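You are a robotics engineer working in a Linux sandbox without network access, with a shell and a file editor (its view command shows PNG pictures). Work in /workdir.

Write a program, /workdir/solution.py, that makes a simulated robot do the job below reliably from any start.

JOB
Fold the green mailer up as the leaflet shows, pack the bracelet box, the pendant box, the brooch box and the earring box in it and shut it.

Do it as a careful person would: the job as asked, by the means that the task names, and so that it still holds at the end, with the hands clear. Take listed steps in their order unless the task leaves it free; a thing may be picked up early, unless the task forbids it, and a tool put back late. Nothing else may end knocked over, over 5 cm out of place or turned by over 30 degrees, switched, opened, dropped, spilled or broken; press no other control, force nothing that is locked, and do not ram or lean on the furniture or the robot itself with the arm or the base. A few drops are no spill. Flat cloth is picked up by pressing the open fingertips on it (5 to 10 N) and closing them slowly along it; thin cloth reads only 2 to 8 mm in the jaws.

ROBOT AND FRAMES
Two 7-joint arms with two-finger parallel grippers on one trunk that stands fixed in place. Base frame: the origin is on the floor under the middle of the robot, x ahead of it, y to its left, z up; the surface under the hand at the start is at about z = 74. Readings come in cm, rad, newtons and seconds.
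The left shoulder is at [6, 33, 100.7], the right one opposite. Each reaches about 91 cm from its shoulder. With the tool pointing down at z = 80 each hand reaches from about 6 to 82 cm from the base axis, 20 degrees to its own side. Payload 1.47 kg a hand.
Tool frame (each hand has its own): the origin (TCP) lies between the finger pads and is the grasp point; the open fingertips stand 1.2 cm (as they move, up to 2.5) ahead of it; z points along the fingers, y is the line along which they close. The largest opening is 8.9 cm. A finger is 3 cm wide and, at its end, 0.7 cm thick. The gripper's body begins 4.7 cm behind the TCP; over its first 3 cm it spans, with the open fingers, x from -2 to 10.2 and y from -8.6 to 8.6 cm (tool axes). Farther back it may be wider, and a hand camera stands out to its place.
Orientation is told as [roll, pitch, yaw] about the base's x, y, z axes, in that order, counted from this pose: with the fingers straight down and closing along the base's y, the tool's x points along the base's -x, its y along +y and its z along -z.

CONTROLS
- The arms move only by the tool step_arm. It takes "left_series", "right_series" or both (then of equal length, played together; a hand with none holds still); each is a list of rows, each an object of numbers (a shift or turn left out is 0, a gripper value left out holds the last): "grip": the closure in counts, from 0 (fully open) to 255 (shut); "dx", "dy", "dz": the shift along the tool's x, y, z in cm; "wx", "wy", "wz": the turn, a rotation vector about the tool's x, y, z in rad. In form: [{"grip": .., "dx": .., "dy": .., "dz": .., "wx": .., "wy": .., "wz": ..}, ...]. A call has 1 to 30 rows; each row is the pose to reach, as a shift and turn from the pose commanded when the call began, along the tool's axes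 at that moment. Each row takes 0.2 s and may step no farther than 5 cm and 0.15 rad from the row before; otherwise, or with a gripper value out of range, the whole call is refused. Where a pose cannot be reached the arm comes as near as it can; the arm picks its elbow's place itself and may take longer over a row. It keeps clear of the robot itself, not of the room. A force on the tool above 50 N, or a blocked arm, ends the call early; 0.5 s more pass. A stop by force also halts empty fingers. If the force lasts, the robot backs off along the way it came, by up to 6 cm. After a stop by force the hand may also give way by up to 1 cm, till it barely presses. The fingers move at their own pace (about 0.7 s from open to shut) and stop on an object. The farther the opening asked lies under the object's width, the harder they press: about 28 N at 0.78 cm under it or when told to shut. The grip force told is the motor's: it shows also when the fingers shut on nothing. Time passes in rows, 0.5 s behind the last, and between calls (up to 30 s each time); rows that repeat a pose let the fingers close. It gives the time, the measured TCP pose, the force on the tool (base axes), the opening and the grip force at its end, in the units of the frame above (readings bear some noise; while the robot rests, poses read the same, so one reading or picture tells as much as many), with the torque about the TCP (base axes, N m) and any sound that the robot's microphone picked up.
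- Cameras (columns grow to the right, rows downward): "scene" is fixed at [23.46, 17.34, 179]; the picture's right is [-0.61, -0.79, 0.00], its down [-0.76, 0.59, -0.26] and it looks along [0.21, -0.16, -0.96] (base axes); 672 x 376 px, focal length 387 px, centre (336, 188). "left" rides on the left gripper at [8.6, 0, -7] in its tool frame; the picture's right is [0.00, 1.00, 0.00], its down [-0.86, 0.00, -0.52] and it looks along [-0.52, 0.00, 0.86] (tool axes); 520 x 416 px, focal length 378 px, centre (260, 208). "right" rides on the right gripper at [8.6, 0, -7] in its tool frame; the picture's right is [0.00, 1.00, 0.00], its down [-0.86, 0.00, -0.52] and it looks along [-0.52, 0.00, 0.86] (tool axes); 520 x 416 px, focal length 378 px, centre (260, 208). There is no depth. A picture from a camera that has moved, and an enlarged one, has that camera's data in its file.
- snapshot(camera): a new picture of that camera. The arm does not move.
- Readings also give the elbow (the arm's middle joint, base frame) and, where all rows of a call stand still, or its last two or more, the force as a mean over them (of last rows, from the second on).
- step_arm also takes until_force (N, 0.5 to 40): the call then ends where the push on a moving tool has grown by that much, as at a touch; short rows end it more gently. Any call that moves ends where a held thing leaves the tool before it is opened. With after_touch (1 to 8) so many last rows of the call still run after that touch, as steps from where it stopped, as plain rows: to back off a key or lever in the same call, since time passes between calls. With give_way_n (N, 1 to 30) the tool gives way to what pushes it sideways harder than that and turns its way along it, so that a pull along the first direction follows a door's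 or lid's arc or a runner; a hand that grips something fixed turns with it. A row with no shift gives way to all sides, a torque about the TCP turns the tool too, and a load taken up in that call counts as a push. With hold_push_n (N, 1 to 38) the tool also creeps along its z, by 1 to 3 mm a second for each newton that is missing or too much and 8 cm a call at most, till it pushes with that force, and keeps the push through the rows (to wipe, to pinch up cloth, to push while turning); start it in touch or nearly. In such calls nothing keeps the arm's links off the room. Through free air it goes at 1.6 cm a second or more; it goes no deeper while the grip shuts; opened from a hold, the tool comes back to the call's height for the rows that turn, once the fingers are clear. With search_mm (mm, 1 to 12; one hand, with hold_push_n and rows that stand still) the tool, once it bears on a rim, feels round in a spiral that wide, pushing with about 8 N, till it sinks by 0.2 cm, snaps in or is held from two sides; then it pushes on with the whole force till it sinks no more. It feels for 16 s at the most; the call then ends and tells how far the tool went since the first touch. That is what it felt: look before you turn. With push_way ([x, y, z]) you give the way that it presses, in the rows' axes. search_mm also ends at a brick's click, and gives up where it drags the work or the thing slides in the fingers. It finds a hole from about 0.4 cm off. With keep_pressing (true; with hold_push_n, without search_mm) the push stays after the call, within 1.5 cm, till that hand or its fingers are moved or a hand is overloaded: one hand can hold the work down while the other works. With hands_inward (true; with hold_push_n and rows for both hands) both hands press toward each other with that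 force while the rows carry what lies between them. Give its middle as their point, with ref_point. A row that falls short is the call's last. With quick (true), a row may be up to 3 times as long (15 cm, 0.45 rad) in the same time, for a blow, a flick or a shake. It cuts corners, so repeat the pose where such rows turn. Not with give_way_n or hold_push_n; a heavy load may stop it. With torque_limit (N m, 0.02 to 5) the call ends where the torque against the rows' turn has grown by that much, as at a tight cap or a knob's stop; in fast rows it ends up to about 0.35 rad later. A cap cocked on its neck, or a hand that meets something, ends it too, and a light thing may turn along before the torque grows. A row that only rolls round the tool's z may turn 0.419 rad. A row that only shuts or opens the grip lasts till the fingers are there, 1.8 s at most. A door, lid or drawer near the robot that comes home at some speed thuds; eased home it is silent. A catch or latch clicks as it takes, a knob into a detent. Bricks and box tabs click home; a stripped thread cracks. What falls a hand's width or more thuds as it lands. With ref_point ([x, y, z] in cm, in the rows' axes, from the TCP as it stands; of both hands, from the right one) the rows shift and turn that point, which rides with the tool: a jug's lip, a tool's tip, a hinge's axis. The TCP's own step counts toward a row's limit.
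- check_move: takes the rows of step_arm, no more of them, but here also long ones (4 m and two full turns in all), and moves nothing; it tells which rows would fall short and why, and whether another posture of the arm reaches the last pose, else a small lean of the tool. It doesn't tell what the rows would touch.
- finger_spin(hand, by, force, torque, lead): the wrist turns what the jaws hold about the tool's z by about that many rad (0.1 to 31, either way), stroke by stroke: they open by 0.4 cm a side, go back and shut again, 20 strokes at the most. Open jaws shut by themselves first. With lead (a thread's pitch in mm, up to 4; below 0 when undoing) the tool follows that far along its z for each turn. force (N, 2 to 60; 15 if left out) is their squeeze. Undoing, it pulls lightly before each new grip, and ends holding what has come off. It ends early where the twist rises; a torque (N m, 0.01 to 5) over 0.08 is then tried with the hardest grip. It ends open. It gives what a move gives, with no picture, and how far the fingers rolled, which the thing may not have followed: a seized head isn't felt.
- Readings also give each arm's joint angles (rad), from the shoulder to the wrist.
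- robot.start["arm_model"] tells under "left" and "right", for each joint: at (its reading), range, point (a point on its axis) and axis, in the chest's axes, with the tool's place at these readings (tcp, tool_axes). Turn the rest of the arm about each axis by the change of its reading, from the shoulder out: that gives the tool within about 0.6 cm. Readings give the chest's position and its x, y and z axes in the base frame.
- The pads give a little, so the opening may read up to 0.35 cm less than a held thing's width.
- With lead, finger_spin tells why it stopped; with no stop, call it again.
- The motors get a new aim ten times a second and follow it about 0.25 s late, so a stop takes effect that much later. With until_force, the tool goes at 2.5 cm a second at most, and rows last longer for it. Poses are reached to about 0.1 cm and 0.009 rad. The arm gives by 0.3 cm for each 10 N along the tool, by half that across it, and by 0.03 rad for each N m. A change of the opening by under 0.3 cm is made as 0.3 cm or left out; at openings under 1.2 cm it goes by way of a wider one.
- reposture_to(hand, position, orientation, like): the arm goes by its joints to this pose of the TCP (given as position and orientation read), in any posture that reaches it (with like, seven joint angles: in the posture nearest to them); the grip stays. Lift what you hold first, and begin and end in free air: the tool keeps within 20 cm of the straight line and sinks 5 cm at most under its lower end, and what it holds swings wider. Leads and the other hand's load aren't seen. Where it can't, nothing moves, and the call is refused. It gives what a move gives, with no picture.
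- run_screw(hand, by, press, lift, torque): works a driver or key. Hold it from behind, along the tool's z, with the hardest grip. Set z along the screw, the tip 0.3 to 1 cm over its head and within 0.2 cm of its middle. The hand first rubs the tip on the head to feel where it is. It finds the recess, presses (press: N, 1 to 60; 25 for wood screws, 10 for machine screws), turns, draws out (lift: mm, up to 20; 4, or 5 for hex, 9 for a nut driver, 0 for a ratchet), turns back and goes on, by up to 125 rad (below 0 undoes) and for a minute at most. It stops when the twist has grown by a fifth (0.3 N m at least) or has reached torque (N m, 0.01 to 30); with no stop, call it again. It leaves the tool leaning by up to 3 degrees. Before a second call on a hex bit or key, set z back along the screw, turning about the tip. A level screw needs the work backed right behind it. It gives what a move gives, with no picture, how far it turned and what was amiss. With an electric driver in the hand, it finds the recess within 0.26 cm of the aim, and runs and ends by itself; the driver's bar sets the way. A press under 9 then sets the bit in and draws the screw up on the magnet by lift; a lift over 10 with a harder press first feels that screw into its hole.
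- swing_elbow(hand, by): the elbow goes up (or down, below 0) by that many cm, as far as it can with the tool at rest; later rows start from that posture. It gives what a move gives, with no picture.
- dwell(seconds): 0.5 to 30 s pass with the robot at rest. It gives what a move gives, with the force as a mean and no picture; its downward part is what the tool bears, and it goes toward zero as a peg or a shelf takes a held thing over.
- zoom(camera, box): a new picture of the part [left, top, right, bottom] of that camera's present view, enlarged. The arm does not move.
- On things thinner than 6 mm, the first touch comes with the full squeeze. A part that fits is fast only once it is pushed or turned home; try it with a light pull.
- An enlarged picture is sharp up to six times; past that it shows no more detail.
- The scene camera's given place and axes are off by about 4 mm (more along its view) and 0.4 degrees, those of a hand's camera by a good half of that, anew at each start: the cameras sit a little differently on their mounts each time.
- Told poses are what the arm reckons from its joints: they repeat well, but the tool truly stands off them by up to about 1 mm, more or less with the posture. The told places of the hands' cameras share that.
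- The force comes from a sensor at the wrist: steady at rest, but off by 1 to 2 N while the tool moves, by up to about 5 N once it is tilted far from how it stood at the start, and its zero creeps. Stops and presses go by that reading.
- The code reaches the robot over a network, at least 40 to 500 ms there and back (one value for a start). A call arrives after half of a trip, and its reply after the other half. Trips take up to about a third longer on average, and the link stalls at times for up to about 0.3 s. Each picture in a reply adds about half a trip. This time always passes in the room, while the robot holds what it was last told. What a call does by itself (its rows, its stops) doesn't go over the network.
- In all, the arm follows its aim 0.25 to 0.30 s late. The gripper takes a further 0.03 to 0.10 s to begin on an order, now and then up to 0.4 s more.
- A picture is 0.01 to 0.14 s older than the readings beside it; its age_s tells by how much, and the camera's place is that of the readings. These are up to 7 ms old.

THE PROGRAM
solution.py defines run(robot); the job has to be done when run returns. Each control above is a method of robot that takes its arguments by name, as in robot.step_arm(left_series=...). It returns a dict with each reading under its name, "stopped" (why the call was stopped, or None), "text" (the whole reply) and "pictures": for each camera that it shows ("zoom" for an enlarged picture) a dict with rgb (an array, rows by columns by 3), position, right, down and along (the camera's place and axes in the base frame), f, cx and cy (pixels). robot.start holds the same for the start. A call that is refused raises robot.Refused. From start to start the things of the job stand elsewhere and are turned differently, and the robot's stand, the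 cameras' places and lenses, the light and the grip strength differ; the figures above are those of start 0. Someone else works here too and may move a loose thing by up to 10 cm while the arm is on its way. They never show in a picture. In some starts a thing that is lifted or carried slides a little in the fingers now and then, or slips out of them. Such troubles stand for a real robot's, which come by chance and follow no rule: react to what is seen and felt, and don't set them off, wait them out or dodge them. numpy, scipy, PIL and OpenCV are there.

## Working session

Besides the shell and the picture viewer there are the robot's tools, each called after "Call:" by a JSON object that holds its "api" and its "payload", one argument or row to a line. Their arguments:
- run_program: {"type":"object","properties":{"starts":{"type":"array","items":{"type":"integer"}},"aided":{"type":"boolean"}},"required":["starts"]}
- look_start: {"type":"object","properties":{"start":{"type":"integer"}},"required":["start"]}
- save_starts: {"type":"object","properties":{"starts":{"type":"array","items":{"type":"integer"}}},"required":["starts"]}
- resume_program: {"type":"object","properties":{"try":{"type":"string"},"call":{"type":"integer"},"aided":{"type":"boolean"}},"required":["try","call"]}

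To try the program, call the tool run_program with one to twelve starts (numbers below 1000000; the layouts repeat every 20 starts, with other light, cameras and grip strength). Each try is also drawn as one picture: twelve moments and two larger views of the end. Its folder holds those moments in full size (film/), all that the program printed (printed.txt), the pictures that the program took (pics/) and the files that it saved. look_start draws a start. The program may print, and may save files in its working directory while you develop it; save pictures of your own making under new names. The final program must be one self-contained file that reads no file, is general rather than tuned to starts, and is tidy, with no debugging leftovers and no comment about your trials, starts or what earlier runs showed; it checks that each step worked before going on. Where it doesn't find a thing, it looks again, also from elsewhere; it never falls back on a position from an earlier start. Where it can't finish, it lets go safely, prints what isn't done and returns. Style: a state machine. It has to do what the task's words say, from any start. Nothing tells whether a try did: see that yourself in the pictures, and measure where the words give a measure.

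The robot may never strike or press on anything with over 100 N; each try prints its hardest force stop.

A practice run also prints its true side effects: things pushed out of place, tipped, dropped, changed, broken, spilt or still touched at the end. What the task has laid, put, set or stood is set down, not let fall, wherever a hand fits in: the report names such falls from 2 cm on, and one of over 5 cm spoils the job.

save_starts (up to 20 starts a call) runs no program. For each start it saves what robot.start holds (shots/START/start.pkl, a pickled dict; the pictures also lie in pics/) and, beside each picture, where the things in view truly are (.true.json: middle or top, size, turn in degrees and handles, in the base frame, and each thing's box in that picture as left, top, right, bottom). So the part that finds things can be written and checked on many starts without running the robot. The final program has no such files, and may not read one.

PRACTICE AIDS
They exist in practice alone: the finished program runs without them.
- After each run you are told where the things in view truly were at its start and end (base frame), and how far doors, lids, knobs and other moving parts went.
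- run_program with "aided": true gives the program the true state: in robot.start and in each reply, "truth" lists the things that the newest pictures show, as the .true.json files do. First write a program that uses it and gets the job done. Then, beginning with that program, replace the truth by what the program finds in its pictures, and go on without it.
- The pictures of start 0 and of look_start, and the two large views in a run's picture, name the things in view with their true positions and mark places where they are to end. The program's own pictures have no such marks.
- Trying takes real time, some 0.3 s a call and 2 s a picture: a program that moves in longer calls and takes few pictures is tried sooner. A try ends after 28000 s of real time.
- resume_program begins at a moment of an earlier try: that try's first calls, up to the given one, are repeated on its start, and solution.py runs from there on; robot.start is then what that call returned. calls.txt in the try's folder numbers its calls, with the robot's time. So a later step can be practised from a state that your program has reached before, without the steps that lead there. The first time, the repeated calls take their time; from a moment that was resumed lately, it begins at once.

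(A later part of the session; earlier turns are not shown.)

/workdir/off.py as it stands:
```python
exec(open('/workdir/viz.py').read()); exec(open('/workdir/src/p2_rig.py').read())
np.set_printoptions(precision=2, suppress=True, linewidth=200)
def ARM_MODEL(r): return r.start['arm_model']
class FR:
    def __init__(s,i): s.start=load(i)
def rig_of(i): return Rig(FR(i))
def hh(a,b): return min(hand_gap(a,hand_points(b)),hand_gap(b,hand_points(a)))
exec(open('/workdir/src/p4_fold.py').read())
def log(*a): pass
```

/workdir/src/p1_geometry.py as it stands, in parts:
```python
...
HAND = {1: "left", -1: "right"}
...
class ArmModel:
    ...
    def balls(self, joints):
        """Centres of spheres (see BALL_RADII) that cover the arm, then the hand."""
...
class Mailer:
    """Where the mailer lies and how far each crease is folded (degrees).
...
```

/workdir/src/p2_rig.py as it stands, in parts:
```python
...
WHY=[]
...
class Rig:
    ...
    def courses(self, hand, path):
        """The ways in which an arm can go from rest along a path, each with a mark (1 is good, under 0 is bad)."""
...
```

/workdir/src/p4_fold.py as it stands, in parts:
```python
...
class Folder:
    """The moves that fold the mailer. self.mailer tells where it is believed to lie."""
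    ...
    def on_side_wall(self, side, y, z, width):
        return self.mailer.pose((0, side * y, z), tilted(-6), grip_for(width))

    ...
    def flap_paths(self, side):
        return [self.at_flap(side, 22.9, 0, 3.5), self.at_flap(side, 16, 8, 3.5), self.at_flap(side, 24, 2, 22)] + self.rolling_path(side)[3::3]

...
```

```bash
cd /workdir && cat > t2.py <<'E'
exec(open('off.py').read())
rig=rig_of(13); f=Folder(rig)
for x,y in ((40.3,-1.4),(44,0)):
  f.mailer=Mailer(x,y,-1,74,{'front':92,'back':92})
  for s in (1,-1):
    WHY.clear(); cs=rig.courses(HAND[s],f.flap_paths(s)+[f.on_side_wall(s,9.5,2.4,0)])
    print(x,s)
    for c,w in zip(cs,WHY): print('  %.2f'%c.mark,c.start,w,c.balls[-c.work,5].round(0),c.balls[-1,5].round(0))
E
python3 t2.py
```

```text
40.3 1
  -1.67 [ 0.37 -0.34  0.03  2.27  0.07  1.2  -2.79] [ 0.  -1.7  3.8  3.1  1.2 -1.1  3.2  2. ] [ 15.  29. 129.] [ 16.  31. 129.]
  -1.68 [ 0.65 -0.35 -0.22  2.27 -0.02  1.19 -2.71] [ 0.  -1.7  3.8  3.1  1.2 -0.4  3.2  2. ] [ 14.  28. 129.] [ 16.  31. 129.]
  -1.69 [ 0.93 -0.39 -0.47  2.27 -0.13  1.2  -2.62] [ 0.  -1.7  3.8  3.1  1.2  0.8  3.2  2. ] [ 14.  27. 129.] [ 16.  31. 129.]
  -1.70 [ 1.21 -0.46 -0.69  2.26 -0.25  1.22 -2.51] [ 0.  -1.7  3.8  3.1  1.2  0.8  3.1  2. ] [ 14.  27. 129.] [ 16.  31. 129.]
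  -1.88 [ 1.45 -0.58 -0.87  2.25 -0.4   1.28 -2.37] [ 0.  -1.8  3.8  3.1  1.2  0.6  2.9  2. ] [ 18.  38. 127.] [ 16.  31. 129.]
  -3.90 [ 1.67 -0.75 -0.98  2.23 -0.58  1.37 -2.22] [ 1.7 -3.8  3.6  3.1  1.2  1.2  2.5  2. ] [ 20.  44. 124.] [ 19.  35. 127.]
  -5.57 [ 1.85 -0.96 -1.03  2.21 -0.75  1.52 -2.07] [ 2.6 -5.5  3.8  3.1  1.   1.5  2.   2. ] [ 22.  52. 116.] [ 26.  45. 119.]
  -5.93 [ 2.01 -1.18 -1.02  2.18 -0.91  1.7  -1.93] [ 1.5 -5.9  3.9  3.1  0.8  1.5  1.5  2. ] [ 23.  57. 107.] [ 29.  49. 109.]
  -1.74 [ 0.08 -0.36  0.28  2.27  0.16  1.21 -2.88] [ 0.  -1.7  3.8  3.1  1.2 -1.7  3.3  2. ] [ 16.  31. 129.] [ 16.  31. 129.]
  -1.67 [-0.2  -0.4   0.52  2.26  0.27  1.23 -2.97] [ 0.  -1.7  3.8  3.1  1.2 -0.   3.2  2. ] [ 16.  32. 129.] [ 16.  31. 129.]
  -1.68 [-0.28 -0.42  0.58  2.26  0.3   1.24 -2.99] [ 0.  -1.7  3.8  3.1  1.2  0.1  3.2  2. ] [ 17.  33. 129.] [ 16.  31. 129.]
  -1.68 [-0.28 -0.42  0.58  2.26  0.3   1.24 -2.99] [ 0.  -1.7  3.8  3.1  1.2  0.1  3.2  2. ] [ 17.  33. 129.] [ 16.  31. 129.]
  -1.68 [-0.28 -0.42  0.58  2.26  0.3   1.24 -2.99] [ 0.  -1.7  3.8  3.1  1.2  0.1  3.2  2. ] [ 17.  33. 129.] [ 16.  31. 129.]
  -1.68 [-0.28 -0.42  0.58  2.26  0.3   1.24 -2.99] [ 0.  -1.7  3.8  3.1  1.2  0.1  3.2  2. ] [ 17.  33. 129.] [ 16.  31. 129.]
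  -1.68 [-0.28 -0.42  0.58  2.26  0.3   1.24 -2.99] [ 0.  -1.7  3.8  3.1  1.2  0.1  3.2  2. ] [ 17.  33. 129.] [ 16.  31. 129.]
  -0.05 [-1.03 -0.91  1.02  2.2   0.8   1.56  2.85] [0.  3.7 3.9 3.1 0.7 0.9 2.3 2. ] [  4.   9. 118.] [ -1.  11. 119.]
  -0.06 [-1.2  -1.13  1.01  2.17  0.95  1.75  2.72] [0.  3.7 3.9 3.1 0.4 0.9 1.8 2. ] [  1.   5. 108.] [ -1.  11. 119.]
  0.12 [-1.37 -1.36  0.96  2.15  1.08  1.97  2.6 ] [0.2 3.7 3.9 3.1 0.2 1.5 1.2 2. ] [ 1.  4. 99.] [-5.  5. 99.]
  -0.08 [-1.54 -1.57  0.86  2.13  1.2   2.19  2.5 ] [0.  3.5 3.7 2.4 0.  1.6 0.6 2. ] [ 2.  6. 90.] [-3.  6. 90.]
  -0.11 [-1.72 -1.75  0.72  2.11  1.31  2.42  2.42] [ 0.   3.1  3.3  2.4 -0.   1.5  0.1  2. ] [ 2.  6. 90.] [-3.  6. 90.]
  -0.55 [-1.93 -1.9   0.55  2.09  1.41  2.65  2.36] [ 0.   2.6  3.1  2.4  0.   1.5 -0.5  2. ] [ 2.  6. 90.] [-3.  6. 90.]
  -0.87 [-2.07 -1.96  0.44  2.08  1.48  2.78  2.34] [ 0.   2.2  3.   2.4  0.1  1.2 -0.8  2. ] [ 2.  6. 90.] [-3.  6. 90.]
40.3 -1
  -0.25 [ 0.3  -0.4   0.03  2.31  0.07  1.21 -2.82] [ 0.   1.7  3.5  3.1  1.2 -0.2  3.3  2. ] [ 14. -30. 129.] [  9. -24. 129.]
  -0.02 [ 0.59 -0.41 -0.22  2.32 -0.03  1.21 -2.73] [0.  1.7 3.5 3.1 1.2 0.5 3.3 2. ] [ 14. -29. 129.] [  9. -24. 129.]
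  -0.03 [ 0.86 -0.45 -0.45  2.31 -0.15  1.22 -2.62] [0.  1.7 3.5 3.1 1.2 0.8 3.3 2. ] [ 14. -29. 129.] [  9. -24. 129.]
  -0.04 [ 1.13 -0.53 -0.66  2.31 -0.28  1.25 -2.5 ] [0.  1.7 3.5 3.1 1.2 0.7 3.1 2. ] [ 14. -29. 129.] [  9. -24. 129.]
  -0.05 [ 1.38 -0.65 -0.83  2.29 -0.44  1.31 -2.36] [0.  1.6 3.4 3.1 1.2 0.4 2.9 2. ] [ 16. -36. 128.] [  6. -19. 127.]
  -0.91 [ 1.59 -0.83 -0.94  2.27 -0.61  1.41 -2.21] [ 2.2 -0.8  3.3  3.1  1.1  1.3  2.5  2. ] [ 19. -47. 124.] [ 19. -38. 127.]
  -2.23 [ 1.78 -1.03 -0.99  2.25 -0.77  1.56 -2.05] [ 2.4 -2.2  3.5  3.1  0.9  1.5  2.   2. ] [ 20. -55. 114.] [ 25. -49. 117.]
  -2.31 [ 1.95 -1.25 -0.97  2.22 -0.92  1.75 -1.91] [ 1.  -2.2  3.5  3.1  0.8  1.4  1.5  2. ] [ 20. -59. 104.] [ 28. -52. 106.]
  -0.91 [ 0.02 -0.42  0.27  2.31  0.18  1.22 -2.92] [ 0.   1.7  3.5  3.1  1.2 -0.9  3.3  2. ] [ 15. -31. 129.] [  9. -24. 129.]
  -1.44 [-0.2  -0.45  0.45  2.31  0.26  1.24 -2.99] [ 0.   1.7  3.5  3.1  1.2 -1.4  3.3  2. ] [ 15. -32. 129.] [  9. -24. 129.]
  -1.44 [-0.19 -0.45  0.45  2.31  0.26  1.24 -2.99] [ 0.   1.7  3.5  3.1  1.2 -1.4  3.3  2. ] [ 15. -32. 129.] [  9. -24. 129.]
  -1.44 [-0.19 -0.45  0.45  2.31  0.26  1.24 -2.99] [ 0.   1.7  3.5  3.1  1.2 -1.4  3.3  2. ] [ 15. -32. 129.] [  9. -24. 129.]
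  -1.44 [-0.19 -0.45  0.45  2.31  0.26  1.24 -2.99] [ 0.   1.7  3.5  3.1  1.2 -1.4  3.3  2. ] [ 15. -32. 129.] [  9. -24. 129.]
  -1.44 [-0.19 -0.45  0.45  2.31  0.26  1.24 -2.99] [ 0.   1.7  3.5  3.1  1.2 -1.4  3.3  2. ] [ 15. -32. 129.] [  9. -24. 129.]
  -1.44 [-0.19 -0.45  0.45  2.31  0.26  1.24 -2.99] [ 0.   1.7  3.5  3.1  1.2 -1.4  3.3  2. ] [ 15. -32. 129.] [  9. -24. 129.]
  -0.04 [-0.79 -0.7   0.87  2.28  0.58  1.4   2.99] [0.  7.3 3.3 3.1 1.  0.5 2.9 2. ] [ 12. -23. 128.] [ -4.  -6. 109.]
  -0.04 [-0.79 -0.7   0.87  2.28  0.58  1.4   2.99] [0.  7.3 3.3 3.1 1.  0.5 2.9 2. ] [ 12. -23. 128.] [ -4.  -6. 109.]
  -0.04 [-0.79 -0.7   0.87  2.28  0.58  1.4   2.99] [0.  7.3 3.3 3.1 1.  0.5 2.9 2. ] [ 12. -23. 128.] [ -4.  -6. 109.]
  -0.04 [-0.79 -0.7   0.87  2.28  0.58  1.4   2.99] [0.  7.3 3.3 3.1 1.  0.5 2.9 2. ] [ 12. -23. 128.] [ -4.  -6. 109.]
  -0.04 [-0.79 -0.7   0.87  2.28  0.58  1.4   2.99] [0.  7.3 3.3 3.1 1.  0.5 2.9 2. ] [ 12. -23. 128.] [ -4.  -6. 109.]
  -0.04 [-0.79 -0.7   0.87  2.28  0.58  1.4   2.99] [0.  7.3 3.3 3.1 1.  0.5 2.9 2. ] [ 12. -23. 128.] [ -4.  -6. 109.]
  -0.04 [-0.79 -0.7   0.87  2.28  0.58  1.4   2.99] [0.  7.3 3.3 3.1 1.  0.5 2.9 2. ] [ 12. -23. 128.] [ -4.  -6. 109.]
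  -0.04 [-0.79 -0.7   0.87  2.28  0.58  1.4   2.99] [0.  7.3 3.3 3.1 1.  0.5 2.9 2. ] [ 12. -23. 128.] [ -4.  -6. 109.]
  -0.05 [-1.   -0.88  0.95  2.25  0.74  1.53  2.85] [0.  7.4 3.5 3.1 0.8 1.  2.5 2. ] [  5. -11. 120.] [ -4.  -6. 109.]
  -0.06 [-1.18 -1.1   0.98  2.23  0.89  1.71  2.71] [0.  7.4 3.5 3.1 0.5 0.9 2.  2. ] [  2.  -5. 111.] [ -0. -12. 121.]
  0.17 [-1.35 -1.32  0.94  2.2   1.02  1.92  2.58] [0.3 7.2 3.5 3.1 0.2 1.5 1.4 2. ] [  1.  -4. 101.] [ -5.  -5. 101.]
  -0.01 [-1.53 -1.53  0.86  2.18  1.14  2.15  2.47] [0.1 7.  3.5 2.5 0.1 1.6 0.9 2. ] [ 2. -5. 91.] [-3. -6. 91.]
  -0.08 [-1.72 -1.72  0.74  2.15  1.24  2.38  2.38] [0.  6.6 3.1 2.4 0.  1.5 0.3 2. ] [ 2. -6. 90.] [-3. -7. 90.]
  -0.31 [-1.92 -1.87  0.59  2.13  1.33  2.6   2.3 ] [ 0.   6.1  2.9  2.4  0.1  1.5 -0.2  2. ] [ 2. -6. 90.] [-3. -7. 90.]
  -0.73 [-2.1  -1.96  0.44  2.12  1.39  2.77  2.24] [ 0.   5.6  2.7  2.4  0.1  1.1 -0.6  2. ] [ 2. -6. 90.] [-3. -7. 90.]
44 1
  -1.87 [ 0.3  -0.24  0.03  2.18  0.07  1.19 -2.86] [ 0.  -1.9  4.7  3.1  1.2 -0.1  3.2  2. ] [ 17.  29. 128.] [ 18.  31. 128.]
  -1.87 [ 0.59 -0.25 -0.23  2.18  0.    1.19 -2.8 ] [ 0.  -1.9  4.7  3.1  1.2 -1.3  3.2  2. ] [ 17.  28. 128.] [ 18.  31. 128.]
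  -1.88 [ 0.87 -0.28 -0.49  2.17 -0.08  1.19 -2.73] [ 0.  -1.9  4.7  3.1  1.2 -1.3  3.2  2. ] [ 17.  28. 128.] [ 18.  31. 128.]
  -1.89 [ 1.15 -0.34 -0.73  2.17 -0.18  1.2  -2.65] [ 0.  -1.9  4.7  3.1  1.2 -1.3  3.2  2. ] [ 17.  28. 128.] [ 18.  31. 128.]
  -1.90 [ 1.41 -0.44 -0.93  2.17 -0.31  1.24 -2.53] [ 0.  -1.9  4.7  3.1  1.2 -0.5  3.   2. ] [ 17.  28. 128.] [ 18.  31. 128.]
  -2.98 [ 1.63 -0.6  -1.06  2.15 -0.49  1.31 -2.38] [ 0.6 -2.9  4.5  3.1  1.2  1.1  2.6  2. ] [ 21.  41. 125.] [ 19.  33. 128.]
  -4.97 [ 1.8  -0.81 -1.11  2.13 -0.67  1.43 -2.23] [ 2.5 -4.9  4.5  3.1  1.1  1.5  2.1  2. ] [ 22.  49. 119.] [ 24.  42. 123.]
  -5.85 [ 1.95 -1.04 -1.1   2.1  -0.85  1.6  -2.08] [ 2.4 -5.8  4.6  3.1  1.   1.5  1.5  2. ] [ 23.  55. 111.] [ 28.  48. 114.]
  -1.86 [ 0.01 -0.25  0.29  2.17  0.14  1.2  -2.92] [ 0.  -1.9  4.7  3.1  1.2  0.5  3.2  2. ] [ 18.  31. 128.] [ 18.  31. 128.]
  -1.87 [-0.28 -0.29  0.54  2.17  0.22  1.21 -2.99] [ 0.  -1.9  4.7  3.1  1.2  1.   3.2  2. ] [ 19.  33. 128.] [ 18.  31. 128.]
  -1.87 [-0.31 -0.29  0.57  2.17  0.23  1.21 -2.99] [ 0.  -1.9  4.7  3.1  1.2  1.   3.2  2. ] [ 19.  34. 128.] [ 18.  31. 128.]
  -1.87 [-0.31 -0.29  0.57  2.17  0.23  1.21 -2.99] [ 0.  -1.9  4.7  3.1  1.2  1.   3.2  2. ] [ 19.  34. 128.] [ 18.  31. 128.]
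  -1.87 [-0.31 -0.29  0.57  2.17  0.23  1.21 -2.99] [ 0.  -1.9  4.7  3.1  1.2  1.   3.2  2. ] [ 19.  34. 128.] [ 18.  31. 128.]
  -1.87 [-0.31 -0.29  0.57  2.17  0.23  1.21 -2.99] [ 0.  -1.9  4.7  3.1  1.2  1.   3.2  2. ] [ 19.  34. 128.] [ 18.  31. 128.]
  -1.87 [-0.31 -0.29  0.57  2.17  0.23  1.21 -2.99] [ 0.  -1.9  4.7  3.1  1.2  1.   3.2  2. ] [ 19.  34. 128.] [ 18.  31. 128.]
  -0.05 [-0.96 -0.59  1.05  2.14  0.58  1.36  2.99] [0.  3.1 4.6 3.1 1.2 0.7 2.8 2. ] [ 15.  22. 127.] [  0.   6. 112.]
  -0.05 [-0.96 -0.59  1.05  2.14  0.58  1.36  2.99] [0.  3.1 4.6 3.1 1.2 0.7 2.8 2. ] [ 15.  22. 127.] [  0.   6. 112.]
  -0.05 [-0.96 -0.59  1.05  2.14  0.58  1.36  2.99] [0.  3.1 4.6 3.1 1.2 0.7 2.8 2. ] [ 15.  22. 127.] [  0.   6. 112.]
  -0.05 [-0.96 -0.59  1.05  2.14  0.58  1.36  2.99] [0.  3.1 4.6 3.1 1.2 0.7 2.8 2. ] [ 15.  22. 127.] [  0.   6. 112.]
  -0.05 [-0.96 -0.59  1.05  2.14  0.58  1.36  2.99] [0.  3.1 4.6 3.1 1.2 0.7 2.8 2. ] [ 15.  22. 127.] [  0.   6. 112.]
  -0.05 [-0.96 -0.59  1.05  2.14  0.58  1.36  2.99] [0.  3.1 4.6 3.1 1.2 0.7 2.8 2. ] [ 15.  22. 127.] [  0.   6. 112.]
  -0.05 [-0.96 -0.59  1.05  2.14  0.58  1.36  2.99] [0.  3.1 4.6 3.1 1.2 0.7 2.8 2. ] [ 15.  22. 127.] [  0.   6. 112.]
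  -0.05 [-0.96 -0.59  1.05  2.14  0.58  1.36  2.99] [0.  3.1 4.6 3.1 1.2 0.7 2.8 2. ] [ 15.  22. 127.] [  0.   6. 112.]
  -0.05 [-1.14 -0.8   1.1   2.12  0.75  1.5   2.85] [0.  3.7 4.5 3.1 1.  1.1 2.3 2. ] [  9.  10. 119.] [  0.   6. 112.]
  -0.03 [-1.3  -1.02  1.09  2.09  0.92  1.68  2.71] [0.  3.7 4.4 3.1 0.7 1.5 1.7 2. ] [  6.   5. 111.] [  0.   6. 112.]
  0.33 [-1.45 -1.25  1.03  2.07  1.07  1.89  2.6 ] [0.4 3.7 4.2 3.1 0.4 1.6 1.1 2. ] [  5.   3. 102.] [ -1.   4. 102.]
  0.13 [-1.6  -1.47  0.94  2.04  1.21  2.11  2.51] [0.5 3.5 4.  3.1 0.2 1.6 0.6 2. ] [ 6.  4. 93.] [ 0.  5. 94.]
  -0.10 [-1.77 -1.67  0.8   2.03  1.34  2.34  2.44] [ 0.   3.1  3.8  2.4  0.1  1.6 -0.   2. ] [ 6.  5. 90.] [ 1.  5. 90.]
  -0.66 [-1.96 -1.83  0.64  2.01  1.47  2.56  2.4 ] [ 0.   2.7  3.6  2.4  0.1  1.5 -0.6  2. ] [ 6.  5. 90.] [ 1.  5. 90.]
  -1.18 [-2.16 -1.94  0.45  2.01  1.61  2.77  2.39] [ 0.   2.3  3.4  2.4  0.2  1.3 -1.1  2. ] [ 6.  5. 90.] [ 1.  5. 90.]
44 -1
  -0.09 [ 0.3  -0.26  0.03  2.2   0.07  1.19 -2.82] [ 0.   2.   4.4  3.1  1.2 -0.1  3.3  2. ] [ 17. -29. 128.] [ 17. -31. 128.]
  -0.71 [ 0.59 -0.27 -0.23  2.2  -0.    1.19 -2.75] [ 0.   2.   4.4  3.1  1.2 -0.7  3.3  2. ] [ 16. -28. 128.] [ 17. -31. 128.]
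  -1.69 [ 0.88 -0.3  -0.48  2.2  -0.09  1.19 -2.68] [ 0.   2.   4.4  3.1  1.2 -1.7  3.2  2. ] [ 16. -27. 128.] [ 17. -31. 128.]
  -1.70 [ 1.16 -0.36 -0.72  2.19 -0.2   1.2  -2.59] [ 0.   2.   4.4  3.1  1.2 -1.7  3.2  2. ] [ 16. -27. 128.] [ 17. -31. 128.]
  -0.05 [ 1.41 -0.47 -0.92  2.18 -0.34  1.24 -2.47] [0.  2.  4.4 3.1 1.2 0.7 3.  2. ] [ 20. -38. 127.] [ 18. -32. 128.]
  0.50 [ 1.63 -0.64 -1.04  2.17 -0.51  1.32 -2.32] [0.8 0.6 4.2 3.1 1.2 1.1 2.6 2. ] [ 21. -42. 125.] [ 19. -33. 128.]
  -1.46 [ 1.81 -0.84 -1.09  2.15 -0.69  1.45 -2.17] [ 2.6 -1.4  4.3  3.1  1.1  1.5  2.1  2. ] [ 22. -50. 119.] [ 24. -42. 122.]
  -2.25 [ 1.96 -1.07 -1.08  2.12 -0.87  1.62 -2.02] [ 2.2 -2.2  4.4  3.1  0.9  1.5  1.5  2. ] [ 23. -55. 110.] [ 28. -49. 113.]
  -0.01 [ 0.02 -0.28  0.29  2.19  0.15  1.2  -2.88] [0.  2.  4.4 3.1 1.2 0.6 3.3 2. ] [ 17. -31. 128.] [ 17. -31. 128.]
  -0.02 [-0.27 -0.31  0.54  2.19  0.23  1.21 -2.96] [0.  2.  4.4 3.1 1.2 0.9 3.2 2. ] [ 18. -33. 128.] [ 17. -31. 128.]
  -0.03 [-0.4  -0.34  0.65  2.19  0.28  1.22 -2.99] [0.  2.  4.4 3.1 1.2 0.9 3.2 2. ] [ 18. -34. 128.] [ 17. -31. 128.]
  -0.03 [-0.4  -0.34  0.65  2.19  0.28  1.22 -2.99] [0.  2.  4.4 3.1 1.2 0.9 3.2 2. ] [ 18. -34. 128.] [ 17. -31. 128.]
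  -0.03 [-0.4  -0.34  0.65  2.19  0.28  1.22 -2.99] [0.  2.  4.4 3.1 1.2 0.9 3.2 2. ] [ 18. -34. 128.] [ 17. -31. 128.]
  -0.03 [-0.4  -0.34  0.65  2.19  0.28  1.22 -2.99] [0.  2.  4.4 3.1 1.2 0.9 3.2 2. ] [ 18. -34. 128.] [ 17. -31. 128.]
  -0.03 [-0.4  -0.34  0.65  2.19  0.28  1.22 -2.99] [0.  2.  4.4 3.1 1.2 0.9 3.2 2. ] [ 18. -34. 128.] [ 17. -31. 128.]
  -0.05 [-0.98 -0.65  1.04  2.16  0.62  1.39  2.99] [0.  7.  4.3 3.1 1.1 0.7 2.7 2. ] [ 14. -22. 127.] [  3. -10. 120.]
  -0.05 [-0.98 -0.65  1.05  2.16  0.62  1.39  2.99] [0.  7.  4.3 3.1 1.1 0.7 2.7 2. ] [ 14. -22. 127.] [  3. -10. 120.]
  -0.05 [-0.98 -0.65  1.05  2.16  0.62  1.39  2.99] [0.  7.  4.3 3.1 1.1 0.7 2.7 2. ] [ 14. -22. 127.] [  3. -10. 120.]
  -0.05 [-0.98 -0.65  1.05  2.16  0.62  1.39  2.99] [0.  7.  4.3 3.1 1.1 0.7 2.7 2. ] [ 14. -22. 127.] [  3. -10. 120.]
  -0.05 [-0.98 -0.65  1.05  2.16  0.62  1.39  2.99] [0.  7.  4.3 3.1 1.1 0.7 2.7 2. ] [ 14. -22. 127.] [  3. -10. 120.]
  -0.05 [-0.98 -0.65  1.05  2.16  0.62  1.39  2.99] [0.  7.  4.3 3.1 1.1 0.7 2.7 2. ] [ 14. -22. 127.] [  3. -10. 120.]
  -0.05 [-0.98 -0.65  1.05  2.16  0.62  1.39  2.99] [0.  7.  4.3 3.1 1.1 0.7 2.7 2. ] [ 14. -22. 127.] [  3. -10. 120.]
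  -0.05 [-0.98 -0.65  1.05  2.16  0.62  1.39  2.99] [0.  7.  4.3 3.1 1.1 0.7 2.7 2. ] [ 14. -22. 127.] [  3. -10. 120.]
  -0.05 [-1.16 -0.86  1.09  2.13  0.79  1.54  2.85] [0.  7.4 4.5 3.1 0.9 1.  2.2 2. ] [  8.  -9. 118.] [  3. -10. 120.]
  -0.06 [-1.31 -1.09  1.07  2.11  0.96  1.73  2.72] [0.  7.4 4.3 3.1 0.6 1.  1.6 2. ] [  5.  -4. 109.] [  3. -10. 120.]
  0.20 [-1.46 -1.32  1.    2.08  1.1   1.94  2.61] [0.3 7.3 4.1 3.1 0.3 1.6 1.  2. ] [  5.  -3. 100.] [ -1.  -4. 100.]
  0.07 [-1.62 -1.53  0.9   2.06  1.23  2.17  2.52] [0.2 7.1 3.9 2.6 0.2 1.6 0.5 2. ] [ 5. -5. 91.] [ 1. -5. 91.]
  -0.19 [-1.8  -1.72  0.76  2.04  1.36  2.39  2.46] [ 0.   6.7  3.7  2.4  0.1  1.5 -0.1  2. ] [ 5. -5. 90.] [ 1. -6. 90.]
  -0.73 [-1.99 -1.87  0.59  2.03  1.48  2.62  2.41] [ 0.   6.2  3.5  2.4  0.1  1.5 -0.6  2. ] [ 5. -5. 90.] [ 1. -6. 90.]
  -1.20 [-2.18 -1.96  0.41  2.03  1.61  2.8   2.41] [ 0.   5.8  3.3  2.4  0.2  1.1 -1.1  2. ] [ 5. -5. 90.] [ 1. -6. 90.]
```

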